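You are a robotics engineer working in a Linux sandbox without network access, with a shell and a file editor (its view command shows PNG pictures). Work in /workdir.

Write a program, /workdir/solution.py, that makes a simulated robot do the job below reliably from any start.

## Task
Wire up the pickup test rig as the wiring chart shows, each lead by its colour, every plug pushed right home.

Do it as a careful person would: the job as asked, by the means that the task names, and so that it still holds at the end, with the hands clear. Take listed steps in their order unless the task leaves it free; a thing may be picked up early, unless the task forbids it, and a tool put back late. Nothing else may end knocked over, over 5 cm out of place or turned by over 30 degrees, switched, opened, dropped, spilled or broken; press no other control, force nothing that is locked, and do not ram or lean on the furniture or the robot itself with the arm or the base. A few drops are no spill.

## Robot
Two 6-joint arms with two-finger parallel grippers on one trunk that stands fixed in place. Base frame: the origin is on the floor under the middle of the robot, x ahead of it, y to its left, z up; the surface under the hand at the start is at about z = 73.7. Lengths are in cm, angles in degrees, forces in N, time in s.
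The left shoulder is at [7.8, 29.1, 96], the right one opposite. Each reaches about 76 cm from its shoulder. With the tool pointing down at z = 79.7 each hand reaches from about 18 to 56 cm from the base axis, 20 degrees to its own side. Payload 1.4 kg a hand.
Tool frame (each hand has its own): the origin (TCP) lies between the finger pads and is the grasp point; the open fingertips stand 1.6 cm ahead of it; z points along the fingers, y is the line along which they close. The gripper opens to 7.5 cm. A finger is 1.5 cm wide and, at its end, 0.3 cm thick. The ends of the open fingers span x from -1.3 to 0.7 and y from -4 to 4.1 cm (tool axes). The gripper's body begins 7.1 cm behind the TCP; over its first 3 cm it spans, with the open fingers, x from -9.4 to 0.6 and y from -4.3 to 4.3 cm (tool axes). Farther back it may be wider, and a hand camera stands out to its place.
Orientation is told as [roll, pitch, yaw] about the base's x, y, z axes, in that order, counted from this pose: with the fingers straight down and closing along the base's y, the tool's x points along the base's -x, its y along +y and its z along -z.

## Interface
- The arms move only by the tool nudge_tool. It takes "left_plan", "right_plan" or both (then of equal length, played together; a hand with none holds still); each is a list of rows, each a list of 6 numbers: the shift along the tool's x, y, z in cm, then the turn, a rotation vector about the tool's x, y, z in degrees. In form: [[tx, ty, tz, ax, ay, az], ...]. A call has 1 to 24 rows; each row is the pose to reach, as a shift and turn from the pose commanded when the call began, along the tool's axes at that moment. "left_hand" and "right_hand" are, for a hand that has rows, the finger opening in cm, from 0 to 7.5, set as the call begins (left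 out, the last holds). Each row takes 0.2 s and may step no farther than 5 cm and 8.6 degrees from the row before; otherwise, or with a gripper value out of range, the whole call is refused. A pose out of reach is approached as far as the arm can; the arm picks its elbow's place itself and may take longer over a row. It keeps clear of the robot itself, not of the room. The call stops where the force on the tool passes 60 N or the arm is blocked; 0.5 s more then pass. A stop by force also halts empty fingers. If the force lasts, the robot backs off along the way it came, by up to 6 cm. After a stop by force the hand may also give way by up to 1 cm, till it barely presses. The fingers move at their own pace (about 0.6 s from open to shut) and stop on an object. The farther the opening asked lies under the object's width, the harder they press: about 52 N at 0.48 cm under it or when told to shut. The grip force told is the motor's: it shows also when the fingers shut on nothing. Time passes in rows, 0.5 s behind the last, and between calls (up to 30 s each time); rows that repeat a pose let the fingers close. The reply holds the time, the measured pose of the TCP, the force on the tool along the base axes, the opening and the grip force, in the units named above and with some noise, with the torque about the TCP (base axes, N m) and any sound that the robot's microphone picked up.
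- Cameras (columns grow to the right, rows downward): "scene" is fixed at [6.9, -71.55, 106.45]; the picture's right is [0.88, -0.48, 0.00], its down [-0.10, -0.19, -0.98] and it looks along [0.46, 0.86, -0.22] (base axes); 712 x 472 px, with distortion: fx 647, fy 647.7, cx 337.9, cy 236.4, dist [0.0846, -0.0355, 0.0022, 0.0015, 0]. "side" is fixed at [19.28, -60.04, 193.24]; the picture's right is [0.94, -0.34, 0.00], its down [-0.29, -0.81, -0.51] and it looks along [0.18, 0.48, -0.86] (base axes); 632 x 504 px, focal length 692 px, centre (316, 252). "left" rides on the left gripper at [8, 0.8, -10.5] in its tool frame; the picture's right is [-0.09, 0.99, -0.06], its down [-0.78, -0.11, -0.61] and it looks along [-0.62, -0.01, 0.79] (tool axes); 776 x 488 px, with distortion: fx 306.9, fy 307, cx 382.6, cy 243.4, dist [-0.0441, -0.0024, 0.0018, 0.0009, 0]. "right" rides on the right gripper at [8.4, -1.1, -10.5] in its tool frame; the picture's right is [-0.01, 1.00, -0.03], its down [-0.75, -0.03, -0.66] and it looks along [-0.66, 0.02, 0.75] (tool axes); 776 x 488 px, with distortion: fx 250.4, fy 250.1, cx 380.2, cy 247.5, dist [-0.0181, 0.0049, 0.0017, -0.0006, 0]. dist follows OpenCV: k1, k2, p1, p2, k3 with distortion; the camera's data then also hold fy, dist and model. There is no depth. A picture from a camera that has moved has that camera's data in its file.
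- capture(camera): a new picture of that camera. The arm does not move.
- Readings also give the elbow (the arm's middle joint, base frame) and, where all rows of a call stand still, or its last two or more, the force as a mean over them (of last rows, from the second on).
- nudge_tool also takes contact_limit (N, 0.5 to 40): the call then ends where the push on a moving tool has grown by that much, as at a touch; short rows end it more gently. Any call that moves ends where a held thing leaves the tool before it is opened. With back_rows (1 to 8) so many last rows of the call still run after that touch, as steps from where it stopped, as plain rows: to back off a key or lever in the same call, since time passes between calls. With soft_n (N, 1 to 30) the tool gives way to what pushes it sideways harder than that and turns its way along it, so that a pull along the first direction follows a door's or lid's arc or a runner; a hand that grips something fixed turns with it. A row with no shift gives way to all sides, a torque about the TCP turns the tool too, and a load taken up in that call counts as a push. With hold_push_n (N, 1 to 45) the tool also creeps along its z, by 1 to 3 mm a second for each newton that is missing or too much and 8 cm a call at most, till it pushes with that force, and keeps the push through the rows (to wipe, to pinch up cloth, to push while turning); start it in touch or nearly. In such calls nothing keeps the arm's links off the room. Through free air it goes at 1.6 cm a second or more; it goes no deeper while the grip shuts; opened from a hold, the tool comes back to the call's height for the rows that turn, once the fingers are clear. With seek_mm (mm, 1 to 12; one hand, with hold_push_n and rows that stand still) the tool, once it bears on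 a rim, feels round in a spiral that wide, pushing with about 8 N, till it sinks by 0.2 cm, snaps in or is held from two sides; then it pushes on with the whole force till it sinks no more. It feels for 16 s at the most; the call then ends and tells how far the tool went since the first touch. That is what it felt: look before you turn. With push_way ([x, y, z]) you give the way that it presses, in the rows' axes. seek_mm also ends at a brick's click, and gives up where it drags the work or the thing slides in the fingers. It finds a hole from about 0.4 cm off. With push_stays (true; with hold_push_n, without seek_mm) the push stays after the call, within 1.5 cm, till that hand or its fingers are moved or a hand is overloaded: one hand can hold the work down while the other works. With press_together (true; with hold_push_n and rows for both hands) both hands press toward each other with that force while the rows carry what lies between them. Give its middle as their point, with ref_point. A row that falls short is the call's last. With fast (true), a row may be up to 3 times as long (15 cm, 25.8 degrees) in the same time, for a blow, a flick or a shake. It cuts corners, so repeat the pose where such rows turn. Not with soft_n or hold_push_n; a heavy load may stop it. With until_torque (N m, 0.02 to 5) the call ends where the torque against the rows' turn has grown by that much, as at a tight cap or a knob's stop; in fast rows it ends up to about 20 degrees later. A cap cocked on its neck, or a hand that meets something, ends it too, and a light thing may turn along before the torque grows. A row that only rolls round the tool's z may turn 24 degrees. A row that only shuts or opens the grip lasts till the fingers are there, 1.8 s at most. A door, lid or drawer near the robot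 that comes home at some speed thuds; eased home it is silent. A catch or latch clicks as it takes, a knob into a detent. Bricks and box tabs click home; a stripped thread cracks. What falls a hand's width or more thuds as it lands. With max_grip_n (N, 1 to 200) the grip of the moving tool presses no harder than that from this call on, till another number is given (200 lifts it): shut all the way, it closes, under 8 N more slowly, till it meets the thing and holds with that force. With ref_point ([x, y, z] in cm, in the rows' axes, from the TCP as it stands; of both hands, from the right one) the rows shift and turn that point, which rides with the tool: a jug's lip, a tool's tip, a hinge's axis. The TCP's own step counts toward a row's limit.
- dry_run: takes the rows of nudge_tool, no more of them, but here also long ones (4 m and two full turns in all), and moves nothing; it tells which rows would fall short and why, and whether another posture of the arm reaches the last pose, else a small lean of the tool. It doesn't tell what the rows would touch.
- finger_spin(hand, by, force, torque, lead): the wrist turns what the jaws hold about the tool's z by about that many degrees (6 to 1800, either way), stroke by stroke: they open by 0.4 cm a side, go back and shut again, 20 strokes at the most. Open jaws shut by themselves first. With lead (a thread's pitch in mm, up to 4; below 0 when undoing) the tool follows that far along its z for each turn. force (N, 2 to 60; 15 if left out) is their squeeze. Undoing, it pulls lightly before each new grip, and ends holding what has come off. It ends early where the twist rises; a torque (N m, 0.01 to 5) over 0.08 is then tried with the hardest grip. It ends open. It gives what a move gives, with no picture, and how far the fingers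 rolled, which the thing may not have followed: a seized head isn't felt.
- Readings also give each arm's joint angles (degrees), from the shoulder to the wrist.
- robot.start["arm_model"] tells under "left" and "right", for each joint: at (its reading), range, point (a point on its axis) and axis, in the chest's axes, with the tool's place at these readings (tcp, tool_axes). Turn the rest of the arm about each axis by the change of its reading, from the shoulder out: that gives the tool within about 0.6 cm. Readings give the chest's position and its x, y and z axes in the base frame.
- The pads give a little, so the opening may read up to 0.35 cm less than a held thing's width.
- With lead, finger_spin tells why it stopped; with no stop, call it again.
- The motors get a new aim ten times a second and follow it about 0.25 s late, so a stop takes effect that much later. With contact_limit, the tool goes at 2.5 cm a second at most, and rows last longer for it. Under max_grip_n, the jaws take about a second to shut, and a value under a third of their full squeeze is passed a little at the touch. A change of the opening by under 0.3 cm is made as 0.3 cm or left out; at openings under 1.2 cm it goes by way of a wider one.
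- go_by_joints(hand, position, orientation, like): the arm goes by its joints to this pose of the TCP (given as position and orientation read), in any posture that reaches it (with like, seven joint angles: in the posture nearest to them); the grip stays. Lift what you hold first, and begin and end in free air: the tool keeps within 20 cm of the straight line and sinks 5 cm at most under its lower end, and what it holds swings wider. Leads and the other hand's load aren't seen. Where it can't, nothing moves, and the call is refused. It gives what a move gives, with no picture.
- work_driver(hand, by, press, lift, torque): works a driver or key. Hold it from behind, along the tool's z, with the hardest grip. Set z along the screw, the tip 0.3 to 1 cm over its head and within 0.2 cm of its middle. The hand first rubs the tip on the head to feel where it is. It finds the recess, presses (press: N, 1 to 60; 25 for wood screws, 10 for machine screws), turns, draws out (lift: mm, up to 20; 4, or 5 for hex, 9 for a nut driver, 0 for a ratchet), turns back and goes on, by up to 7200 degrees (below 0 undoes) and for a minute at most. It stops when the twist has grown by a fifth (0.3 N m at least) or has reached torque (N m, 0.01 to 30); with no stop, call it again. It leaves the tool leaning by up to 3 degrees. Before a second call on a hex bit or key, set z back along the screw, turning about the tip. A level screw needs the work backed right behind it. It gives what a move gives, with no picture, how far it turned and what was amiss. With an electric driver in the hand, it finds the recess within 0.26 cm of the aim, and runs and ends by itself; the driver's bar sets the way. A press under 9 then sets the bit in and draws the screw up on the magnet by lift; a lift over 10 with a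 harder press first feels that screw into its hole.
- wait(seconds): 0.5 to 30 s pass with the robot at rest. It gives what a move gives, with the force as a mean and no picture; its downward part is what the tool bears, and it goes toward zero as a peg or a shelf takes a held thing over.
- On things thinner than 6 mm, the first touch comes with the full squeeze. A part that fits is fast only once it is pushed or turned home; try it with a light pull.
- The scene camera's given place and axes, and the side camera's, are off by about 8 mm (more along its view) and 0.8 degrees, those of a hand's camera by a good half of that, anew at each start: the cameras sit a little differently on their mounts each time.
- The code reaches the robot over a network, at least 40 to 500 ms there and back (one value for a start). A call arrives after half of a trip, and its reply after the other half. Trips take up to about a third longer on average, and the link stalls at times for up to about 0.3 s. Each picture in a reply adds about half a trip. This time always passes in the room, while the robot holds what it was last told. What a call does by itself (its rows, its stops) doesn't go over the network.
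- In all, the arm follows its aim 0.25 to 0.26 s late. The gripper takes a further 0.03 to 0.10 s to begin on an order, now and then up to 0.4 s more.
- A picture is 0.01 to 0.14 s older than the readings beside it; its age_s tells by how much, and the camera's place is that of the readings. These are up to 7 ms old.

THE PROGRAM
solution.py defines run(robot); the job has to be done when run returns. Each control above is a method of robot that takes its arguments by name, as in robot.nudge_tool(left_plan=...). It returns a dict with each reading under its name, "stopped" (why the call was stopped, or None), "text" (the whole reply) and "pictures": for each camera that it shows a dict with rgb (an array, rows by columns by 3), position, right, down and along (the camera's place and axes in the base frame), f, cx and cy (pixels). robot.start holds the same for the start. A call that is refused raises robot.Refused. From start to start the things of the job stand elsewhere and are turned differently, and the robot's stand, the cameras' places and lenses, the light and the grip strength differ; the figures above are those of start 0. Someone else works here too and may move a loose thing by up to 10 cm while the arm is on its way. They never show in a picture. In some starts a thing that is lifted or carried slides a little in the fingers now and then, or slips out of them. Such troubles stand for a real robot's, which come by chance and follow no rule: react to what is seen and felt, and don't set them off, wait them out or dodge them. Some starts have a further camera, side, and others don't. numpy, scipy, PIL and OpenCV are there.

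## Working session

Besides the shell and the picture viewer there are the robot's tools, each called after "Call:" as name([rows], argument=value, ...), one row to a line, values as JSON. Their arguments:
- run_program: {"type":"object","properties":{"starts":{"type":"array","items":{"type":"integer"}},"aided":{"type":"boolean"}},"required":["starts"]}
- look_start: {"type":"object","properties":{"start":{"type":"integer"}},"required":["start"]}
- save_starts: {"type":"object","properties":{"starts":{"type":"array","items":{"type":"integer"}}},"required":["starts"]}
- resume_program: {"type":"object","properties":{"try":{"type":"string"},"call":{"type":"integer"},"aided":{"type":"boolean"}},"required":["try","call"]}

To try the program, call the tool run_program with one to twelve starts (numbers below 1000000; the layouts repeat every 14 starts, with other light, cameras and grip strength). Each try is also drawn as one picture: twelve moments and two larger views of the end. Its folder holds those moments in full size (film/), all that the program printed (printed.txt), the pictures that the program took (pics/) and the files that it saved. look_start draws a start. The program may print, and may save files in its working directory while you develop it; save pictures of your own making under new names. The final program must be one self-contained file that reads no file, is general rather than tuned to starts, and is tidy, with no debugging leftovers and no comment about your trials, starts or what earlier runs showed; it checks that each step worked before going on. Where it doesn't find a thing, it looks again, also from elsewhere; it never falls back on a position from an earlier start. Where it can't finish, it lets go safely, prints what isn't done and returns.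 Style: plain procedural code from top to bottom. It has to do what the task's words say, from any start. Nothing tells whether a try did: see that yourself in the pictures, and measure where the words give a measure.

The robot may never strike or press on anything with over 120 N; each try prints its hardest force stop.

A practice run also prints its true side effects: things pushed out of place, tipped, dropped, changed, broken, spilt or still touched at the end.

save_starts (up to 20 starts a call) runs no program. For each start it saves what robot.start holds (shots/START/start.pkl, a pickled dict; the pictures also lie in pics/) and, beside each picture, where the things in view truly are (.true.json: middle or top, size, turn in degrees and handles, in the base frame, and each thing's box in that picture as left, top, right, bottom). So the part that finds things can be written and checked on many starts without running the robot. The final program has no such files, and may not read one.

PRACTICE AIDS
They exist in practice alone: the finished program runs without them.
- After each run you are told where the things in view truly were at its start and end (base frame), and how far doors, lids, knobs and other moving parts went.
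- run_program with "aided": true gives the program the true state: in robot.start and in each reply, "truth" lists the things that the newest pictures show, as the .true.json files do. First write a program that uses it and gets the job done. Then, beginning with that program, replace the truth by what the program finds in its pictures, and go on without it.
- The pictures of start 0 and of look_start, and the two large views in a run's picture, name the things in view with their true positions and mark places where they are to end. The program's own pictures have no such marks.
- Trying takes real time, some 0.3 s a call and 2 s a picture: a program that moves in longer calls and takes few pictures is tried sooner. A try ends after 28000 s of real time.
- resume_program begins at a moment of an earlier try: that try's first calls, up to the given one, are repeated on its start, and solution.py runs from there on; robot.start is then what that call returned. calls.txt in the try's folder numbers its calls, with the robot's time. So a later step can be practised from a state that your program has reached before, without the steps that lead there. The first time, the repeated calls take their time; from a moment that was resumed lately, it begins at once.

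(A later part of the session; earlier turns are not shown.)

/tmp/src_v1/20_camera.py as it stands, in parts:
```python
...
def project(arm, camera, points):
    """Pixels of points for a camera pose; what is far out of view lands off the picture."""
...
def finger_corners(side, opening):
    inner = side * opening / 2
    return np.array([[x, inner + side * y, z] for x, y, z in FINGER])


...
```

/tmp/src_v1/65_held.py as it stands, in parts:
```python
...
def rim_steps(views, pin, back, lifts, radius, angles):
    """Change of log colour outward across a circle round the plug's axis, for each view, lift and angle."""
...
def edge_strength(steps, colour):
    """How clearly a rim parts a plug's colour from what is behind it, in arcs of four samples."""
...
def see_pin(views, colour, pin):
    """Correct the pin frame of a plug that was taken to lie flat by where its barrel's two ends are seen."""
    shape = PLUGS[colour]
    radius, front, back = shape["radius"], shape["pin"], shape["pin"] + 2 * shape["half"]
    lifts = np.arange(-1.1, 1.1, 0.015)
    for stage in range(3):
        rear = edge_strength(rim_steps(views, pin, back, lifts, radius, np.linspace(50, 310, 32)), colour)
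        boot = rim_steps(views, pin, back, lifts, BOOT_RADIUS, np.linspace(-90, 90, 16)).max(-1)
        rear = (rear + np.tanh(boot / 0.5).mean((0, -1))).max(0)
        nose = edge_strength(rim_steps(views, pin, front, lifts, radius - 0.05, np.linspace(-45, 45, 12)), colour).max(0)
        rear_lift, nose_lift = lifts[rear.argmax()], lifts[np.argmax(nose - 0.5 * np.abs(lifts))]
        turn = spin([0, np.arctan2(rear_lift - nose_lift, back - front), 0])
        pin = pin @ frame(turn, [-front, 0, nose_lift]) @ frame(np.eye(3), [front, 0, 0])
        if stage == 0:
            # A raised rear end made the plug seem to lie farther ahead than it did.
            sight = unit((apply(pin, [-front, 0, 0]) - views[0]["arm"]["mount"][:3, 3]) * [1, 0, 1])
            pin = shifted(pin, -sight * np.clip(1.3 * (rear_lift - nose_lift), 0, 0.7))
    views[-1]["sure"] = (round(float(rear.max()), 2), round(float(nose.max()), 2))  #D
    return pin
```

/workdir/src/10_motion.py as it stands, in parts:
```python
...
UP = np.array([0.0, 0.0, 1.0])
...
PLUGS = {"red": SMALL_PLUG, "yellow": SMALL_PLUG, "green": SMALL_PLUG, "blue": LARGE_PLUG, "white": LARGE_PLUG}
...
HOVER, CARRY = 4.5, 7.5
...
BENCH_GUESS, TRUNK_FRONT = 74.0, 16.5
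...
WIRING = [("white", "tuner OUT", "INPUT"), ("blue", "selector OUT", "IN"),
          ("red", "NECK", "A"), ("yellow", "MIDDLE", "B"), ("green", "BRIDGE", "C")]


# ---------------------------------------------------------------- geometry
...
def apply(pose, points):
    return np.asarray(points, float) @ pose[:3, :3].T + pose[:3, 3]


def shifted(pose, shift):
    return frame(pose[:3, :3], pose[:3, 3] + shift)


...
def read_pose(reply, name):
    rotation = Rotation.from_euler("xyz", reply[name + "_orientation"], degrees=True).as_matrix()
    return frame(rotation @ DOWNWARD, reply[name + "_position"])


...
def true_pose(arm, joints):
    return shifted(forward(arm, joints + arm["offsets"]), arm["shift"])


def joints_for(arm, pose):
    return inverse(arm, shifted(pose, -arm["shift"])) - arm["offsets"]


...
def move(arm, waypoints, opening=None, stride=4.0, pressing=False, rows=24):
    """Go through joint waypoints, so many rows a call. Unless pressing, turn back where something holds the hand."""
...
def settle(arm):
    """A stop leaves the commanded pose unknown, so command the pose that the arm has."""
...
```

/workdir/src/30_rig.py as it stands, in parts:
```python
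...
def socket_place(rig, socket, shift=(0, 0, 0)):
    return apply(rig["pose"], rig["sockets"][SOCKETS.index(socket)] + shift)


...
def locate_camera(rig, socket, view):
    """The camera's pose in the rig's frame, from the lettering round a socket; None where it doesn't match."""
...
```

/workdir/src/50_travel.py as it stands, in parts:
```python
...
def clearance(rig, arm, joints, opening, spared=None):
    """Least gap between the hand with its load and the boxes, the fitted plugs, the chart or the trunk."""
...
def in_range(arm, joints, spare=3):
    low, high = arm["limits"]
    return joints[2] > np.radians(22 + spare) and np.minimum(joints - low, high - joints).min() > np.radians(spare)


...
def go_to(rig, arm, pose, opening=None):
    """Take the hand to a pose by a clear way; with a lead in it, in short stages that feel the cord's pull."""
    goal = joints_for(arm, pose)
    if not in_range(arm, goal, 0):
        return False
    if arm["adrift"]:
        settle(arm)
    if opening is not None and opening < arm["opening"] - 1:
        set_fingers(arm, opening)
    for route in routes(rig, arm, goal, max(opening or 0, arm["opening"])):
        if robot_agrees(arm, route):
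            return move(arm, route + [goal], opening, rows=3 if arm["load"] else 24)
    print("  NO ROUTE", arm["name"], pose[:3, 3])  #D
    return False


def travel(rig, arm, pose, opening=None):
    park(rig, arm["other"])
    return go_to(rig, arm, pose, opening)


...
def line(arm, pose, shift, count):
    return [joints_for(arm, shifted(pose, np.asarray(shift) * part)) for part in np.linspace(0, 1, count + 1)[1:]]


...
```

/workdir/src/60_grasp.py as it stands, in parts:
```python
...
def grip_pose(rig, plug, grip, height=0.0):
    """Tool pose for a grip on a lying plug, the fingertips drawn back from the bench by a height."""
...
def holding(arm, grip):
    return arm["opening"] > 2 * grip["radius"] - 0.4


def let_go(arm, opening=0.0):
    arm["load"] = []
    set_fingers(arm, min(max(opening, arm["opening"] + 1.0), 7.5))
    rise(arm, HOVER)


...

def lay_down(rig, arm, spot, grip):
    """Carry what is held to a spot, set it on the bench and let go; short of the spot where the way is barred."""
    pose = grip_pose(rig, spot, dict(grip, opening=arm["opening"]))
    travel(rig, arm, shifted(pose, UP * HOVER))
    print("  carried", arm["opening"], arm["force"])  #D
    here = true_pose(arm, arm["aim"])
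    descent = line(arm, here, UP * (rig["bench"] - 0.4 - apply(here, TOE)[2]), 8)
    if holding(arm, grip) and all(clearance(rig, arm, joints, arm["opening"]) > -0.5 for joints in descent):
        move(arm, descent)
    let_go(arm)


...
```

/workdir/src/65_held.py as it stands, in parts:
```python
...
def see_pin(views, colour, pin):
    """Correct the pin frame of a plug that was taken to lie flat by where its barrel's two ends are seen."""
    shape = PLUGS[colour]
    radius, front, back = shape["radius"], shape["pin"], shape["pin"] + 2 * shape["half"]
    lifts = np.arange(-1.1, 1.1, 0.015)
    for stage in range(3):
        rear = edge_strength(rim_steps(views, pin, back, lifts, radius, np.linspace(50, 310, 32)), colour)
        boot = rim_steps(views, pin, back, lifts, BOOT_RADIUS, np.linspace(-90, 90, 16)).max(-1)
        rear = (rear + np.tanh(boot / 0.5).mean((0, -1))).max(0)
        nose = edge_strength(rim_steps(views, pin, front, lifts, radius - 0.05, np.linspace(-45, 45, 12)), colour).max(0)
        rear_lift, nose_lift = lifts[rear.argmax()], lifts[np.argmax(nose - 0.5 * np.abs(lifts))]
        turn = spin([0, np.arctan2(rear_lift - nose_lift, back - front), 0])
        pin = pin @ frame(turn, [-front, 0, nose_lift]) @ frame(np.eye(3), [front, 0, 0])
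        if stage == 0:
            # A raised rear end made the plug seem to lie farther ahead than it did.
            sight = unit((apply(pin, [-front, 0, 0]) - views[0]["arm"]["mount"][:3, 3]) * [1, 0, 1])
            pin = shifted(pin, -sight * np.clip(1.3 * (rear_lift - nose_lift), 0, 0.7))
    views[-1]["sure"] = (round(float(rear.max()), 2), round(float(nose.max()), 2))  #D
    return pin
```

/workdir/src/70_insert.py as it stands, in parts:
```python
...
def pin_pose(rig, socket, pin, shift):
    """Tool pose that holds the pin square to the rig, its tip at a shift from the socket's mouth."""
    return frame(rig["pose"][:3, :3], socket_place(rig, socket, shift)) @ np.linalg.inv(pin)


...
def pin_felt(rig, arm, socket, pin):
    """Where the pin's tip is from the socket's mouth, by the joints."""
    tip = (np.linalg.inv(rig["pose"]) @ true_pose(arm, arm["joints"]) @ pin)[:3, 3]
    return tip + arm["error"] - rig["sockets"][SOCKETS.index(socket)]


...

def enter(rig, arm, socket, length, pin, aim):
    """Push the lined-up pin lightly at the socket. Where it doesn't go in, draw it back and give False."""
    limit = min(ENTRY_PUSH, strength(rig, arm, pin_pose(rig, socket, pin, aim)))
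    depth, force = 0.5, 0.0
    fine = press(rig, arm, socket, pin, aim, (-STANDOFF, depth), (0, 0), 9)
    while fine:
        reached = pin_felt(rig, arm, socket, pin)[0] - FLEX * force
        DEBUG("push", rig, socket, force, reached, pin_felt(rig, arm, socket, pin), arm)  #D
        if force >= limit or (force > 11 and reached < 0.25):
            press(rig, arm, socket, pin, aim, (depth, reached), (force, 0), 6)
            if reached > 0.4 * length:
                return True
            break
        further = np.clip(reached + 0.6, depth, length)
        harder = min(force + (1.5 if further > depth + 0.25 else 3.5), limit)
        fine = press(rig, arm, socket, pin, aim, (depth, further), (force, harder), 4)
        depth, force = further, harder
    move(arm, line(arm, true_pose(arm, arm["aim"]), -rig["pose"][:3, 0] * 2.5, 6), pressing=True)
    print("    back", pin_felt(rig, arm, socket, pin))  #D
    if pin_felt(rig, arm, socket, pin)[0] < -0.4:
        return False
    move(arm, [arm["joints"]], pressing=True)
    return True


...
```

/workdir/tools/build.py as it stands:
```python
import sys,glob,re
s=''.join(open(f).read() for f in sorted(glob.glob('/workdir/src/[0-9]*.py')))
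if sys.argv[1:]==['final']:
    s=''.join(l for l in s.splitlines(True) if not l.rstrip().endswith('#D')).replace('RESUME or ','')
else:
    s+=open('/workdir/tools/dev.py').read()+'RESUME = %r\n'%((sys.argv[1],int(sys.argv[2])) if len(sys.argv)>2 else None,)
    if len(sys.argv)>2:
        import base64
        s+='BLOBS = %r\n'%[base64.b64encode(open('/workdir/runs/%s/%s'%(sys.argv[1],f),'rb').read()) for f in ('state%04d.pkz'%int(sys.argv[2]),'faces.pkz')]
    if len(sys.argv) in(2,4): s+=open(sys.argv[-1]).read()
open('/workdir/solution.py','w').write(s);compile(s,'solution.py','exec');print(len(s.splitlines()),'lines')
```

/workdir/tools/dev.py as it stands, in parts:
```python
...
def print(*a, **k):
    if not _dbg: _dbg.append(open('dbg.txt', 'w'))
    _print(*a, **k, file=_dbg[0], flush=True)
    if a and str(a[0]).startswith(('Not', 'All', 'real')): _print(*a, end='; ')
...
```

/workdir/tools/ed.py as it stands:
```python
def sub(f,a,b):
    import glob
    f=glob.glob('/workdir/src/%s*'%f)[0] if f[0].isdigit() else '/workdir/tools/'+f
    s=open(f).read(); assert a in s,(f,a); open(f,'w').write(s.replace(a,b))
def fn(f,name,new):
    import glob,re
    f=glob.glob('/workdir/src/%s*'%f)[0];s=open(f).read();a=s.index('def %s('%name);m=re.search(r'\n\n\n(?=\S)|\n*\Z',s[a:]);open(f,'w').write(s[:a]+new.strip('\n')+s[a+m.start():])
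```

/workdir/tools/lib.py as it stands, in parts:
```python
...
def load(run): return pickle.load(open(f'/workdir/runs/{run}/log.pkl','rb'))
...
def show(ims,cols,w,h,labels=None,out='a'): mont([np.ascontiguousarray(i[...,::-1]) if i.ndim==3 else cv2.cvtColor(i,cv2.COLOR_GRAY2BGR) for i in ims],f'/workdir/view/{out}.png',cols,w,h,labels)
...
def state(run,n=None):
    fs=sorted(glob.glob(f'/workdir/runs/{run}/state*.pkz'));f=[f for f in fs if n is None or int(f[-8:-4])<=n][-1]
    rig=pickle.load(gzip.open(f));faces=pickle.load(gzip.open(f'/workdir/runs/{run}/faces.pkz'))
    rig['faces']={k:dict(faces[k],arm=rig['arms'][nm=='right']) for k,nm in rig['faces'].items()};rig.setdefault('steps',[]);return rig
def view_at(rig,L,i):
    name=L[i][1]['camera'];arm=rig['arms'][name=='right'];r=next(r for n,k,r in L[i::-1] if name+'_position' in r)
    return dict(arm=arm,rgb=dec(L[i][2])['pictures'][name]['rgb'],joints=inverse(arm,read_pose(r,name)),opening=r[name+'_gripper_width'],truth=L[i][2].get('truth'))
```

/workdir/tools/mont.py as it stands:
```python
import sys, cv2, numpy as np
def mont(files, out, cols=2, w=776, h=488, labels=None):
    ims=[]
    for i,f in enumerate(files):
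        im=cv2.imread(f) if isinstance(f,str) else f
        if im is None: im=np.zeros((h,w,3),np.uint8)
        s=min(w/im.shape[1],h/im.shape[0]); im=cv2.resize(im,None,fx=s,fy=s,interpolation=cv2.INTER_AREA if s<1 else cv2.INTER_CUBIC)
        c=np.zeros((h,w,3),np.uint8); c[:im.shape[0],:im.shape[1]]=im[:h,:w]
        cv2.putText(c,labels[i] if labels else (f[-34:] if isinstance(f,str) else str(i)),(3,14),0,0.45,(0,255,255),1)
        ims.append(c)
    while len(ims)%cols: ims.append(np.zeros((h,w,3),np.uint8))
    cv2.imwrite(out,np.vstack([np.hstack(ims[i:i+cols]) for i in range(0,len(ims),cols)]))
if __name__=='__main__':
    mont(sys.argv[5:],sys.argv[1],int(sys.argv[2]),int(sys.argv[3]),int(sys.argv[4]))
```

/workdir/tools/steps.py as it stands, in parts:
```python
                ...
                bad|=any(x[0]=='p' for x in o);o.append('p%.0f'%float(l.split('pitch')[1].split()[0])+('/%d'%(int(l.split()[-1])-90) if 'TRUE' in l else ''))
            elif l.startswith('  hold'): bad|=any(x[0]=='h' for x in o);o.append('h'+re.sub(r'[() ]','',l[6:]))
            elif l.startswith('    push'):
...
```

View /workdir/view/a.png

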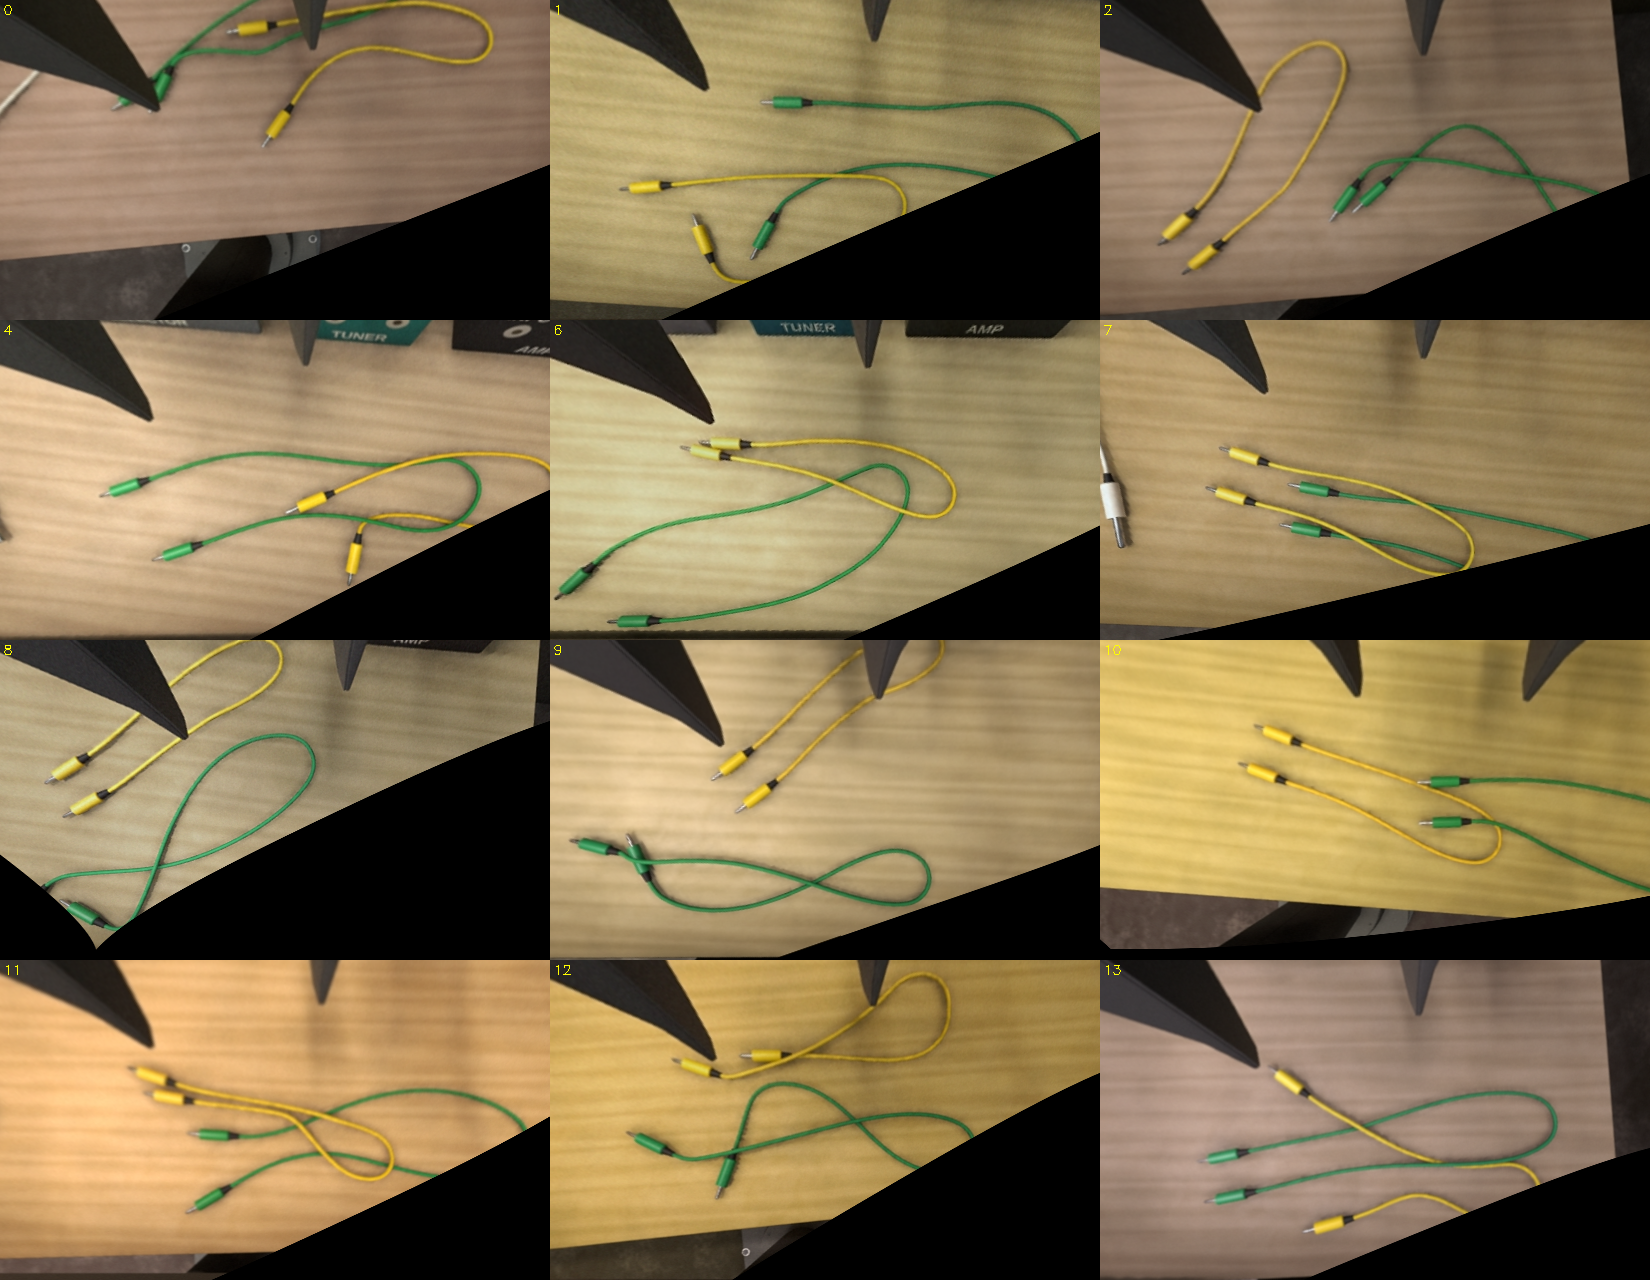

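```bash
cd /workdir && awk '/== step \(.green., 0\)/,/== step \(.green., 1\)/' runs/025_start18/dbg.txt | grep -v seen | cut -c1-130 | head -30;  awk '/== step \(.white., 1\)/,/== step \(.white., 2\)/' runs/025_start27/dbg.txt | grep -E "pin|back|gap|push 0|tip" | cut -c1-130 | head -36; cat tools/heldtest.py
```

```text
== step ('green', 0) #888 t 1209.8 cpu 64
  room 0.00
  room 0.00
 plan right [31.16 19.14 74.43] tilt 35 rev 0 ->  C cost 5 cpu 65
  grip {'tilt': 35.0, 'reversed': 0.0, 'roll': 0.0, 'radius': 0.55, 'aside': 0.0, 'along': -0.55, 'opening': 2.5, 'crowding': 0.0}
    down 0.1 [-0.05  0.07  0.62] [-1.2 -3.9  4.7]
    down 0.6 [-0.17  0.1   0.6 ] [ 0.1 -3.   4.9]
  width 0.96
  pin #923 tip [-0.    0.   -0.27] pitch 1.2 (1.57, 0.83) TRUE [39.3, -1.5, 77.6] -1 92
   tip [-2.69 -0.26 -0.62] (13, 33) err [ 0.11 -0.13 -0.11] #923 TRUE [39.3, -1.5, 77.6] -1 92
   tip [-2.72 -0.28 -0.58] (19, 33) err [ 0.08 -0.15 -0.08] #923 TRUE [39.3, -1.5, 77.6] -1 92
   tip [-1.01  0.18  0.12] (25, 33) err [-0.07 -0.01 -0.07] #925 TRUE [41.1, -1.3, 78.4] -3 91
   tip [-0.69  0.14  0.07] (25, 33) err [-0.11  0.05 -0.07] #927 TRUE [41.4, -1.4, 78.4] -2 91
   tip [-0.5  -0.07 -0.03] (25, 33) err [-0.13  0.04 -0.04] #929 TRUE [41.5, -1.6, 78.3] -2 91
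    push 0 reached 0.46 [ 0.46 -0.18  0.02] [-1.7 -1.4  0.8] 0.96 TRUE [42.5, -1.8, 78.3] -2 91
    push 2 reached 0.80 [ 0.85 -0.07  0.11] [-3.   1.2  0.6] 0.96 TRUE [42.8, -1.7, 78.4] -3 91
    push 3 reached 0.81 [ 0.9  -0.08  0.08] [-6.5 -0.5  2.4] 0.96 TRUE [42.8, -1.7, 78.4] -4 90
    push 6 reached 0.80 [ 1.   -0.09  0.07] [-9.6 -1.3  1.9] 0.96 TRUE [42.8, -1.7, 78.4] -4 90
    push 10 reached 0.81 [ 1.12 -0.07  0.16] [-11.    1.1   2. ] 0.96 TRUE [42.8, -1.8, 78.4] -4 90
    push 14 reached 0.78 [ 1.2  -0.14  0.15] [-16.3   0.7   2.9] 0.96 TRUE [42.8, -1.8, 78.4] -4 90
    push 17 reached 0.76 [ 1.29 -0.14  0.16] [-18.3   0.6   0.2] 0.96 TRUE [42.8, -1.8, 78.4] -4 90
  gap C None [0.16 0.  ] (26, 33) #942 TRUE [40.8, -1.2, 74.8] 216 73
  gap C None [0.04 0.  ] (25, 33) #945 TRUE [40.8, -1.2, 74.8] 216 73
  gap C None [0.2 0. ] (28, 33) #948 TRUE [40.8, -1.2, 74.8] 216 73

== step ('green', 1) #948 t 1295.5 cpu 67
  pin #159 tip [-0.03  0.    0.62] pitch 7.8 (1.43, 0.53) TRUE [41.9, -8.0, 76.9] 7 91
   tip [-2.62 -0.17  0.4 ] (20, 33) err [ 0.14 -0.09  0.02] #159 TRUE [41.9, -8.0, 76.9] 7 91
   tip [-2.66 -0.18  0.37] (21, 33) err [ 0.1  -0.11 -0.02] #159 TRUE [41.9, -8.0, 76.9] 7 91
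   tip [-0.82  0.21  0.2 ] (19, 33) err [-0.01  0.05  0.07] #161 TRUE [43.7, -7.5, 77.3] -10 84
   tip [-0.6  -0.01 -0.03] (21, 33) err [0.   0.09 0.05] #163 TRUE [43.9, -7.8, 77.1] -10 84
    push 0 reached 0.51 [ 0.51 -0.03 -0.05] [-0.6 -0.8 -0.2] 1.29 TRUE [45.0, -7.7, 77.1] -10 84
    back [-1.95 -0.16 -0.48]
  pin #182 tip [-0.03  0.    0.59] pitch 7.5 (1.43, 0.55) TRUE [42.0, -8.0, 76.9] 7 92
   tip [-2.54 -0.2   0.31] (18, 33) err [ 0.12 -0.11  0.  ] #182 TRUE [42.0, -8.0, 76.9] 7 92
   tip [-2.58 -0.14  0.32] (20, 33) err [ 0.08 -0.05  0.01] #182 TRUE [42.0, -8.0, 76.9] 7 92
   tip [-0.8   0.1   0.39] (20, 33) err [-0.01  0.09  0.04] #184 TRUE [43.7, -7.6, 77.5] -9 85
   tip [-0.54  0.02  0.21] (21, 33) err [0.03 0.09 0.08] #186 TRUE [44.0, -7.7, 77.4] -9 85
    push 0 reached 0.49 [0.49 0.02 0.16] [-1.5  0.5  0.2] 1.29 TRUE [45.0, -7.7, 77.4] -9 85
    back [-1.87 -0.1  -0.25]
  pin #204 tip [-0.    0.   -0.06] pitch 1.8 (1.43, 0.48) TRUE [42.0, -8.0, 76.9] 7 91
   tip [-2.51 -0.14 -0.42] (19, 33) err [ 0.13 -0.09 -0.01] #204 TRUE [42.0, -8.0, 76.9] 7 91
   tip [-2.52 -0.14 -0.39] (19, 33) err [ 0.12 -0.09  0.01] #204 TRUE [42.0, -8.0, 76.9] 7 91
   tip [-0.89  0.14 -0.08] (20, 33) err [-0.03  0.11  0.06] #206 TRUE [43.7, -7.6, 77.3] 5 91
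   tip [-0.47  0.08 -0.24] (20, 33) err [-0.    0.11  0.05] #208 TRUE [44.1, -7.7, 77.2] 5 90
   tip [-0.59 -0.03 -0.04] (21, 33) err [0.   0.11 0.06] #210 TRUE [44.0, -7.8, 77.3] 6 91
   tip [-0.61 -0.03 -0.19] (21, 33) err [0.03 0.04 0.06] #212 TRUE [44.0, -7.8, 77.2] 5 91
    push 0 reached 0.47 [ 0.47 -0.12 -0.32] [-0.4 -0.9  1. ] 1.29 TRUE [45.0, -7.7, 77.1] 5 90
    back [-1.92 -0.21 -0.65]
  pin #231 tip [-0.    0.   -0.06] pitch 1.8 (1.43, 0.48) TRUE [42.1, -7.9, 77.0] 7 92
   tip [-2.41 -0.09 -0.31] (18, 33) err [ 0.15 -0.12 -0.01] #231 TRUE [42.1, -7.9, 77.0] 7 92
   tip [-2.43 -0.07 -0.27] (20, 33) err [ 0.12 -0.1   0.03] #231 TRUE [42.1, -7.9, 77.0] 7 92
   tip [-0.74  0.43  0.16] (20, 33) err [-0.03  0.07  0.06] #233 TRUE [43.8, -7.3, 77.6] 6 91
   tip [-0.62  0.19 -0.01] (20, 33) err [-0.03  0.1   0.04] #235 TRUE [43.9, -7.5, 77.4] 6 91
    push 0 reached 0.40 [0.4  0.17 0.  ] [-0.3  0.5  0. ] 1.29 TRUE [45.0, -7.5, 77.4] 5 91
  gap tuner OUT 0.22 [1.38 0.72] (27, 33) #250 TRUE [47.7, -7.5, 77.4] 5 91
   tip [1.33 2.41 2.36] (29, 33) err [ 0.09 -0.07 -0.07] #254 TRUE [47.7, -7.5, 77.4] 5 91
    push 0 reached 0.00 [2.87 0.22 0.43] [-1.7  0.1  0. ] 1.31 TRUE [47.7, -7.5, 77.5] 4 90
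  gap tuner OUT -0.14 [1.36 0.7 ] (27, 33) #266 TRUE [48.0, -7.5, 77.4] 5 91
exec(open('/workdir/tools/lib.py').read())
import gzip
H=pickle.load(open(sys.argv[1],'rb'));F={};rows=[]
for h in H:
    if len(h['views'])<3: continue
    rig=h['rig'];v=h['views'][2];a=h['arm'];sh=PLUGS[h['colour']]
    if 'cam' not in v:
        if h['run'] not in F: F[h['run']]=pickle.load(gzip.open(f"/workdir/runs/{h['run']}/faces.pkz"))
        v['cam']=locate_camera(dict(rig,faces=F[h['run']]),v['note'][3],v)
    if v['cam'] is None or v['truth'] is None: continue
    out=[]
    for vs in (h['views'][0:3],h['views'][0:2],h['views'][0:1]):
        p=see_pin(vs,h['colour'],h['pin']);W=v['cam']@np.linalg.inv(a['mount'])@p
        out.append((90+np.degrees(np.arcsin(W[2,0]))-v['truth']['tilt'],apply(W,[-(sh['pin']+2*sh['half']+1)/2,0,0])[2]-v['truth']['centre'][2],p,vs[-1]['sure']))
    rows.append((h,v,out))
if F: pickle.dump(H,open(sys.argv[1],'wb'))
for k in range(3):
    e=np.array([r[2][k][0] for r in rows]);print('pitch err med %.1f'%np.median(e),'abs pct',np.percentile(np.abs(e-np.median(e)),[50,80,90,95,100]))
for run in sorted({r[0]['run'] for r in rows}):
    print(run,' '.join('%s%d:%.0f/%.2f'%(r[0]['colour'][0],r[1]['truth']['tilt'],r[2][0][0],-r[2][0][1]) for r in rows if r[0]['run']==run))
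ims=[];lab=[]
for h,v,out in sorted(rows,key=lambda r:-abs(r[2][0][0]))[:12]:
    a=h['arm'];sh=PLUGS[h['colour']];c=project(a,a['mount'],np.array([0.2,0,1.3])).astype(int);r=int(a['focal'][0]*0.14);S=266/(2*r)
    im=cv2.resize(v['rgb'][c[1]-r:c[1]+r,c[0]-r:c[0]+r],(266,266),interpolation=cv2.INTER_CUBIC);an=np.linspace(0,6.28,20)
    for x,R in((sh['pin'],sh['radius']),(sh['pin']+2*sh['half'],sh['radius']),(sh['pin']+2*sh['half'],BOOT_RADIUS)):
        for p in (project(a,a['mount'],apply(out[0][2],np.c_[0*an-x,R*np.sin(an),R*np.cos(an)]))-(c-r)+.5)*S: cv2.circle(im,tuple(p.astype(int)),1,(255,0,255),-1)
    ims.append(im[::-1,::-1]);lab.append(f"{h['run'][9:]} #{v['i']} t{v['truth']['tilt']} {out[0][0]:.0f} {out[0][3]}")
show(ims,6,266,266,lab)
```

```bash
cd /workdir && cat > tools/pintest.py <<'E'
exec(open('/workdir/tools/lib.py').read())
if sys.argv[1:]:
    H=[]
    for d in [d for a in sys.argv[1:] for d in sorted(glob.glob(f'/workdir/runs/{a}_*'))]:
        run=d.split('/')[-1];L=load(run);rig=state(run)
        for i,(n,kw,r) in enumerate(L):
            if 'pin' not in kw: continue
            c,s,flat,seen=kw['pin'];vs=[view_at(rig,L,j) for j in [j for j in range(i+1) if L[j][0]=='capture'][-3:]]
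            cam=locate_camera(rig,s,vs[2]);T=[t for t in vs[2]['truth'] or [] if t['name']==c+' jack plug']
            if cam is None or not T: continue
            t=min(T,key=lambda t:np.linalg.norm(t['centre']-socket_place(rig,s,(-5,0,0))))
            H.append(dict(run=run,i=i,c=c,flat=flat,vs=vs,cam=cam,t=t))
    pickle.dump(H,open('/tmp/pins.pkl','wb'))
H=pickle.load(open('/tmp/pins.pkl','rb'));R=[]
for h in H:
    a=h['vs'][0]['arm'];p=see_pin(h['vs'],h['c'],h['flat']);e=[90+np.degrees(np.arcsin((h['cam']@np.linalg.inv(a['mount'])@q)[2,0]))-h['t']['tilt'] for q in (p,h['flat'])]
    R.append((e,h,p))
for c in PLUGS:
    e=np.array([r[0] for r in R if r[1]['c']==c]);print(c,len(e),'seen',np.percentile(e[:,0],[0,10,50,90,100]).round(1),'flat',np.percentile(e[:,1],[0,10,50,90,100]).round(1))
ims=[];lab=[]
for e,h,pin in sorted(R,key=lambda r:-abs(r[0][0]))[:6]:
  for v in h['vs']:
    a=v['arm'];sh=PLUGS[h['c']];c=project(a,a['mount'],np.array([0.2,0,1.3])).astype(int);r=int(a['focal'][0]*0.14);S=266/(2*r)
    im=cv2.resize(v['rgb'][c[1]-r:c[1]+r,c[0]-r:c[0]+r],(266,266),interpolation=cv2.INTER_CUBIC);an=np.linspace(0,6.28,20)
    for x,Rr in((sh['pin'],sh['radius']),(sh['pin']+2*sh['half'],sh['radius'])):
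        for p in (project(a,a['mount'],apply(pin,np.c_[0*an-x,Rr*np.sin(an),Rr*np.cos(an)]))-(c-r)+.5)*S: cv2.circle(im,tuple(p.astype(int)),1,(255,0,255),-1)
    ims.append(im[::-1,::-1]);lab.append(f"{h['run'][:3]}/{h['run'][9:]} #{h['i']} {e[0]:.0f} {e[1]:.0f}")
show(ims,6,266,266,lab)
E
OMP_NUM_THREADS=1 python3 tools/pintest.py 022 023 025
```

```text
red 38 seen [-2.2 -1.6 -1.  -0.   0.2] flat [-2.9 -1.7  0.7  5.2  9.1]
yellow 36 seen [-6.  -1.9 -1.3 -0.3  1.4] flat [-2.1 -1.6 -0.5  4.9  9.1]
green 47 seen [-2.6 -2.  -1.5 -0.4  0.2] flat [-3.  -1.9 -0.1  4.7 16.1]
blue 38 seen [-3.1 -1.9 -0.6  0.6  1.3] flat [-3.3 -2.2 -0.6  5.5  7.9]
white 41 seen [-1.7 -0.7  0.4  4.7  7.7] flat [-3.2 -2.8 -0.9  3.2  9.1]
```

View /workdir/view/a.png

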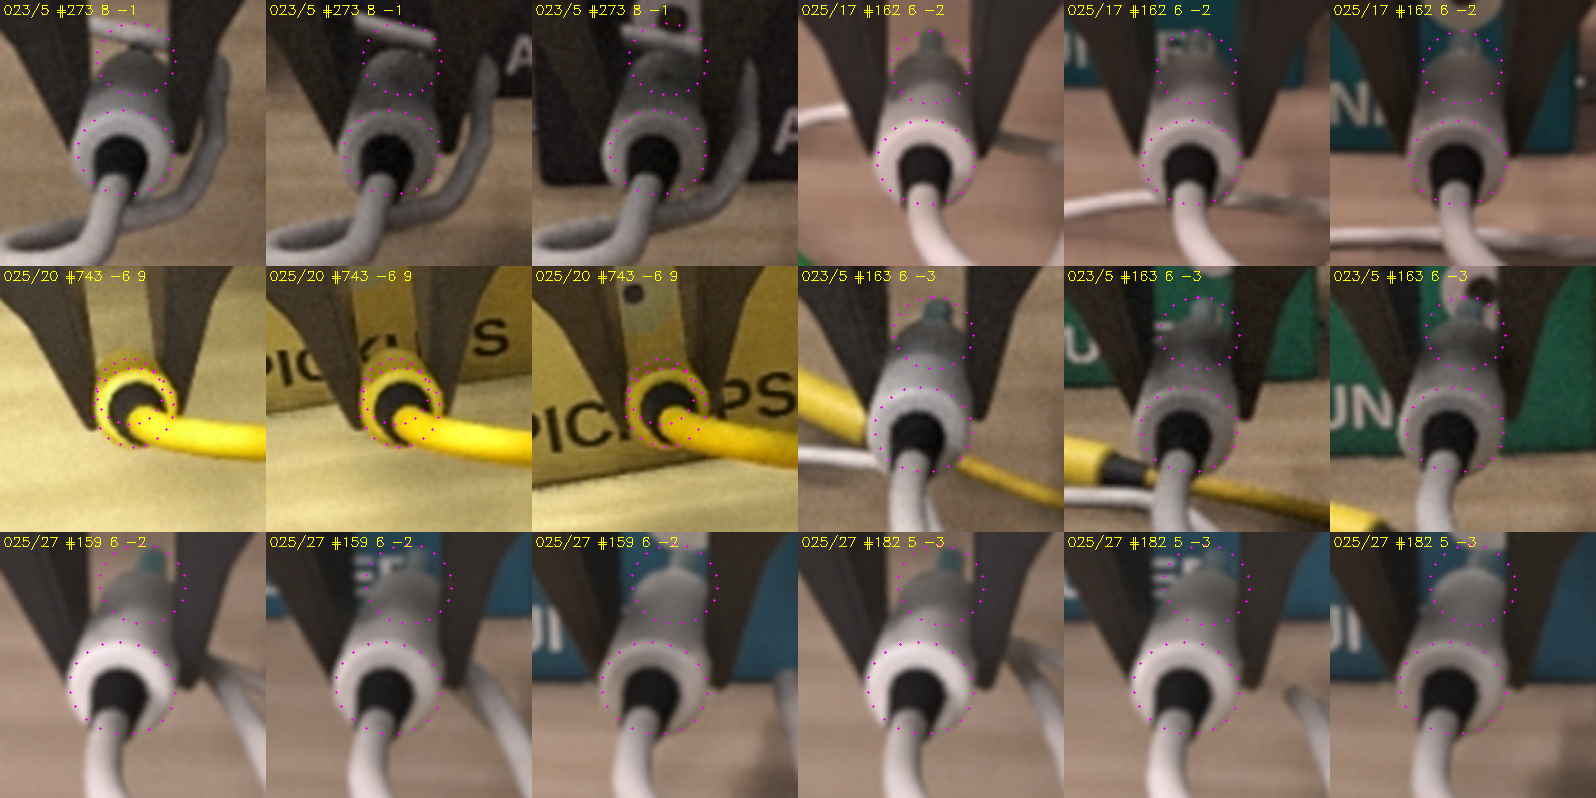

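```bash
cd /workdir && cat > /tmp/t.py <<'E'
exec(open('/workdir/tools/lib.py').read())
H=pickle.load(open('/tmp/pins.pkl','rb'));src=open('src/65_held.py').read()
for ang in ('np.linspace(-45, 45, 12)','np.r_[-55:-15:10, 25:65:10]','np.r_[-50:-10:10, 20:60:10]','np.r_[-45:-15:8, 21:46:8]'):
  for pr in (0.5,0.9):
    exec(src.replace('np.linspace(-45, 45, 12)',ang).replace('0.5 * np.abs(lifts)','%s * np.abs(lifts)'%pr));o=[]
    for c in PLUGS:
        e=[90+np.degrees(np.arcsin((h['cam']@np.linalg.inv(h['vs'][0]['arm']['mount'])@see_pin(h['vs'],c,h['flat']))[2,0]))-h['t']['tilt'] for h in H if h['c']==c]
        o.append(c[0]+' '.join('%.1f'%x for x in np.percentile(e,[0,10,90,100])))
    print(ang[3:20],pr,' | '.join(o))
E
OMP_NUM_THREADS=1 python3 /tmp/t.py
```

```text
linspace(-45, 45, 0.5 r-2.2 -1.6 -0.0 0.2 | y-6.0 -1.9 -0.3 1.4 | g-2.6 -2.0 -0.4 0.2 | b-3.1 -1.9 0.6 1.3 | w-1.7 -0.7 4.7 7.7
linspace(-45, 45, 0.9 r-1.9 -1.6 0.1 0.5 | y-2.1 -1.6 0.1 5.7 | g-2.6 -2.0 -0.3 10.6 | b-2.6 -1.7 0.9 3.4 | w-1.7 -0.4 4.8 6.5
r_[-55:-15:10, 25 0.5 r-1.9 -1.3 -0.0 0.5 | y-5.1 -1.8 -0.2 0.8 | g-2.6 -1.9 -0.5 0.5 | b-2.6 -1.5 0.9 1.5 | w-1.7 -0.6 2.0 6.3
r_[-55:-15:10, 25 0.9 r-1.9 -1.3 0.2 0.5 | y-1.8 -1.4 0.3 7.6 | g-2.3 -1.7 -0.3 10.6 | b-2.4 -1.3 1.3 4.9 | w-1.4 -0.4 2.5 6.3
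r_[-50:-10:10, 20 0.5 r-2.2 -1.6 0.0 0.2 | y-5.4 -1.8 -0.3 0.5 | g-2.6 -2.0 -0.6 0.2 | b-2.9 -1.9 0.7 1.3 | w-1.7 -0.6 1.3 2.7
r_[-50:-10:10, 20 0.9 r-1.9 -1.3 0.2 0.5 | y-2.1 -1.5 0.0 7.3 | g-2.3 -1.7 -0.3 10.6 | b-2.6 -1.4 1.0 4.9 | w-1.4 -0.6 3.3 5.8
r_[-45:-15:8, 21: 0.5 r-2.2 -1.6 -0.0 0.2 | y-5.4 -1.7 -0.2 1.4 | g-2.6 -2.0 -0.6 0.2 | b-2.6 -1.6 0.7 1.3 | w-1.7 -0.9 1.7 6.4
r_[-45:-15:8, 21: 0.9 r-1.9 -1.3 0.2 0.5 | y-2.1 -1.5 0.0 7.3 | g-2.3 -1.7 -0.3 10.2 | b-2.4 -1.4 1.1 4.9 | w-1.7 -0.2 2.5 4.7
```

```bash
cd /workdir && grep -h -B5 -A2 "held back" runs/025_start17/dbg.txt | cut -c1-150;  grep -h -B5 -A2 "held back \[-5.1" runs/025_start18/dbg.txt | cut -c1-150; grep -h "SHORT" runs/025_start18/dbg.txt | cut -c1-250; cat > /tmp/t.py <<'E'
exec(open('/workdir/tools/lib.py').read())
for run,a,b in (('025_start17',910,920),('025_start18',1228,1236)):
    L=load(run);rig=state(run);print(rig['bench'])
    for i in range(a,b):
        n,kw,r=L[i]
        if n=='nudge_tool': print(i,len(kw['left_plan']),r['left_position'],r['left_orientation'],r['left_force'],r['left_torque'],(read_pose(r,'left')@rig['arms'][0]['mount'])[:3,3])
# hardest forces outside pushes
for d in sorted(glob.glob('runs/025_*')):
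    L=load(d[5:]);F=[(round(r[s+'_force'][2]),i) for i,(n,kw,r) in enumerate(L) if n=='nudge_tool' for s in('left','right')];print(d,sorted(F)[::-1][:8])
E
python3 /tmp/t.py
```

```text
  grip {'tilt': 0.0, 'reversed': 1.0, 'roll': 20.0, 'radius': 0.55, 'aside': 0.0, 'along': -1.2, 'opening': 2.5, 'crowding': 0.31} TRUE [41.4, -13.8, 
    down 0.1 [0.07 0.06 0.23] [-1.8  2.   2. ]
    down 0.6 [0.09 0.08 0.15] [-3.7  3.2  4. ]
  width 0.97
  carried 0.97 [-0.4 -0.8 -0.3]
NOTE held back [-12.7  -4.3  28.7] [ 0.01 -3.46  0.54  1.94 -0.14 -0.07]

== step ('green', 3) #920 t 1304.1 cpu 62
  seen green [23.8  20.7  74.43] -128 s0.64 #1217
  grip {'tilt': -15.0, 'reversed': 1.0, 'roll': 0.0, 'radius': 0.55, 'aside': -0.2, 'along': 0.0, 'opening': 2.1, 'crowding': 0.05} TRUE [23.8, 21.0, 
    down 0.1 [-0.02 -0.03  0.66] [ 0.3  4.5 15.6]
  width 0.96
  carried 0.96 [0.5 0.3 0.1]
NOTE held back [-5.1 -6.8 20.6] [-0.66 -3.   -0.44  3.49 -0.81 -0.2 ]

== step ('green', 11) #1236 t 1690.8 cpu 84
SHORT left None ["left hand out of reach, approached as far as the arm can: row 1 (row 1: the arm would meet the robot's body; short by 1.0 cm and 0.0 degrees)"]
73.4304242253328
910 3 [46.41, -5.23, 83.92] [17.8, -1.9, -109.0] [2.3, -1.8, 0.0] [0.04, 0.04, 0.0] [47.35  3.09 94.25]
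911 3 [49.13, 4.79, 85.35] [17.4, -2.0, -107.2] [0.3, -1.9, 0.6] [-0.01, -0.01, 0.01] [49.88 13.13 95.68]
912 3 [48.46, 15.17, 86.09] [17.5, -2.4, -105.5] [2.1, -0.9, 0.3] [-0.01, 0.04, 0.05] [48.97 23.6  96.36]
913 3 [44.6, 23.99, 85.72] [17.8, -3.0, -103.8] [0.7, -1.3, -1.3] [0.0, -0.01, 0.01] [44.83 32.55 95.89]
914 3 [37.01, 32.03, 83.97] [18.9, -2.9, -101.5] [0.7, -0.1, 0.0] [-0.01, 0.01, 0.0] [36.69 40.61 94.12]
915 3 [30.94, 35.35, 79.48] [20.4, -2.5, -99.6] [0.1, -0.7, 0.3] [0.03, 0.04, 0.01] [30.05 43.89 89.63]
916 1 [30.98, 35.34, 79.44] [20.5, -2.5, -99.6] [-0.4, -0.8, -0.3] [0.01, 0.05, -0.01] [30.08 43.89 89.59]
917 8 [30.96, 35.43, 74.91] [20.9, -2.3, -99.6] [-12.7, -4.3, 28.7] [-0.08, 0.06, -0.02] [29.98 43.95 85.07]
918 1 [30.66, 35.34, 75.13] [19.7, -2.7, -99.6] [0.4, -0.4, -0.8] [0.0, -0.02, 0.0] [29.91 43.9  85.28]
919 4 [30.83, 35.31, 75.35] [20.2, -2.7, -99.7] [-0.7, 0.6, -0.7] [-0.01, 0.01, 0.0] [30.   43.88 85.48]
73.87752352874276
1228 3 [31.49, 29.33, 84.25] [2.9, -0.6, -51.5] [0.5, 0.6, -0.3] [0.01, 0.01, 0.04] [25.85 36.15 94.17]
1229 3 [30.56, 31.2, 83.46] [5.3, 3.2, -70.8] [0.5, -0.9, 0.9] [-0.03, 0.01, 0.01] [27.32 38.73 93.93]
1230 3 [29.61, 32.57, 82.59] [4.8, 8.6, -90.4] [0.6, 0.0, 0.9] [-0.01, 0.03, 0.0] [29.16 39.73 93.78]
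1231 3 [29.13, 33.18, 79.76] [3.6, 11.7, -103.3] [-0.7, -0.4, 1.1] [-0.03, 0.01, 0.03] [30.35 39.61 91.33]
1232 1 [29.11, 33.17, 79.69] [3.5, 11.7, -103.4] [0.5, 0.3, 0.1] [0.01, 0.0, -0.01] [30.36 39.59 91.26]
1233 8 [29.2, 33.2, 75.4] [2.9, 13.1, -104.2] [-5.1, -6.8, 20.6] [-0.23, 0.12, 0.0] [30.57 39.3  87.13]
1234 1 [28.93, 33.32, 76.03] [2.5, 12.6, -103.9] [-0.1, -0.6, -0.5] [0.0, 0.01, -0.04] [30.36 39.51 87.71]
1235 4 [28.95, 33.35, 76.1] [3.0, 12.6, -103.8] [0.3, 0.1, -0.4] [0.04, -0.01, -0.02] [30.28 39.56 87.78]
runs/025_start17 [(29, 917), (23, 237), (22, 236), (16, 576), (15, 932), (15, 600), (14, 577), (13, 933)]
runs/025_start18 [(23, 1197), (21, 1233), (18, 1198), (18, 261), (18, 245), (17, 842), (17, 262), (16, 1248)]
runs/025_start20 [(20, 889), (20, 141), (19, 811), (18, 930), (18, 431), (18, 110), (17, 931), (17, 488)]
runs/025_start25 [(21, 338), (17, 339), (13, 944), (11, 633), (11, 612), (11, 266), (10, 945), (10, 926)]
runs/025_start26 [(18, 418), (17, 499), (17, 498), (17, 419), (14, 355), (14, 354), (13, 444), (13, 269)]
runs/025_start27 [(19, 428), (18, 429), (17, 607), (17, 606), (16, 1018), (14, 971), (14, 970), (14, 277)]
```

```bash
cd /workdir && cat > /tmp/e.py <<'E'
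exec(open('/workdir/tools/ed.py').read())
sub('65','''        nose = edge_strength(rim_steps(views, pin, front, lifts, radius - 0.05, np.linspace(-45, 45, 12)), colour).max(0)
''','''        shoulders = rim_steps(views, pin, front, lifts, radius - 0.05, np.r_[-50:-10:10, 20:60:10])
        nose = edge_strength(shoulders, colour).max(0)
''')
sub('50','''            return move(arm, route + [goal], opening, rows=3 if arm["load"] else 24)
''','''            pace = {"stride": 2.2, "rows": 3} if arm["load"] else {}
            return move(arm, route + [goal], opening, **pace)
''')
fn('60','lay_down','''
def gather_slack(rig, arm):
    """Draw the held lead up and away from the rig, so that its slack comes clear of the finished leads."""
    pose = true_pose(arm, arm["aim"])
    shift = [min(TRUNK_FRONT + 9 - pose[0, 3], 0), 0, rig["bench"] + 24 - pose[2, 3]]
    low, high = arm["limits"]
    go_to(rig, arm, true_pose(arm, np.clip(joints_for(arm, shifted(pose, shift)), low + 0.1, high - 0.1)))
    print("  gathered", arm["opening"], arm["force"])  #D


def lay_down(rig, arm, spot, grip):
    """Carry what is held to a spot, set it on the bench and let go; short of the spot where the way is barred."""
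    above = shifted(grip_pose(rig, spot, dict(grip, opening=arm["opening"])), UP * HOVER)
    far = spot["colour"] in LONG_LEADS and np.linalg.norm(spot["place"] - grip["plug"]["place"]) > 20
    if (far and grip["kind"] == "shift") or not travel(rig, arm, above):
        if holding(arm, grip):
            gather_slack(rig, arm)
            travel(rig, arm, above)
    print("  carried", arm["opening"], arm["force"])  #D
    if holding(arm, grip):
        set_down(rig, arm)
    let_go(arm)
''')
sub('60','''def lay_down(''','''def set_down(rig, arm):
    """Lower the hand to the bench, straight down or as much nearer the robot as keeps it off the rig."""
    if arm["adrift"]:
        settle(arm)
    here = true_pose(arm, arm["aim"])
    lowest = min(apply(here, finger_corners(side, arm["opening"]))[:, 2].min() for side in (1, -1))
    for back in (0, 3, -3, 6):
        descent = line(arm, here, [-back, 0, rig["bench"] - 0.3 - lowest], 8)
        if all(in_range(arm, joints, 0) and clearance(rig, arm, joints, arm["opening"]) > -0.5 for joints in descent):
            move(arm, descent, stride=0.8, rows=8)
            return


def lay_down(''')
sub('10','''          ("red", "NECK", "A"), ("yellow", "MIDDLE", "B"), ("green", "BRIDGE", "C")]
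''','''          ("red", "NECK", "A"), ("yellow", "MIDDLE", "B"), ("green", "BRIDGE", "C")]
LONG_LEADS = ("yellow", "green")
''')
sub('70','''def enter(''','''def is_caught(rig, arm, socket, pin, place):
    """Whether a pin that was pushed at a socket is held from both sides."""
    sways = []
    for aside in (1.3, -1.3, 0):
        move(arm, [joints_for(arm, pin_pose(rig, socket, pin, place + [0, aside, 0]))], stride=0.5, pressing=True)
        sways.append(pin_felt(rig, arm, socket, pin)[1])
    print("    sway %.2f" % np.ptp(sways))  #D
    return np.ptp(sways) < 1.1


def enter(''')
sub('70','''            if reached > 0.4 * length:
                return True
''','''            if arm["snaps"] > snaps or (reached > 0.4 * length and is_caught(rig, arm, socket, pin, aim + [reached, 0, 0])):
                return True
            if reached <= 0.4 * length: is_caught(rig, arm, socket, pin, aim + [reached, 0, 0])  #D
''')
sub('70','depth, force = 0.5, 0.0','depth, force, snaps = 0.5, 0.0, arm["snaps"]')
sub('steps.py',"""            elif l.startswith('  hold')""","""            elif l.startswith('    sway'): o.append('s'+l.split()[1]);bad|=float(l.split()[1])>.7
            elif l.startswith('  gathered'): o.append('UP')
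            elif l.startswith('  hold')""")
E
python3 /tmp/e.py && python3 tools/build.py
```

```text
1676 lines
```

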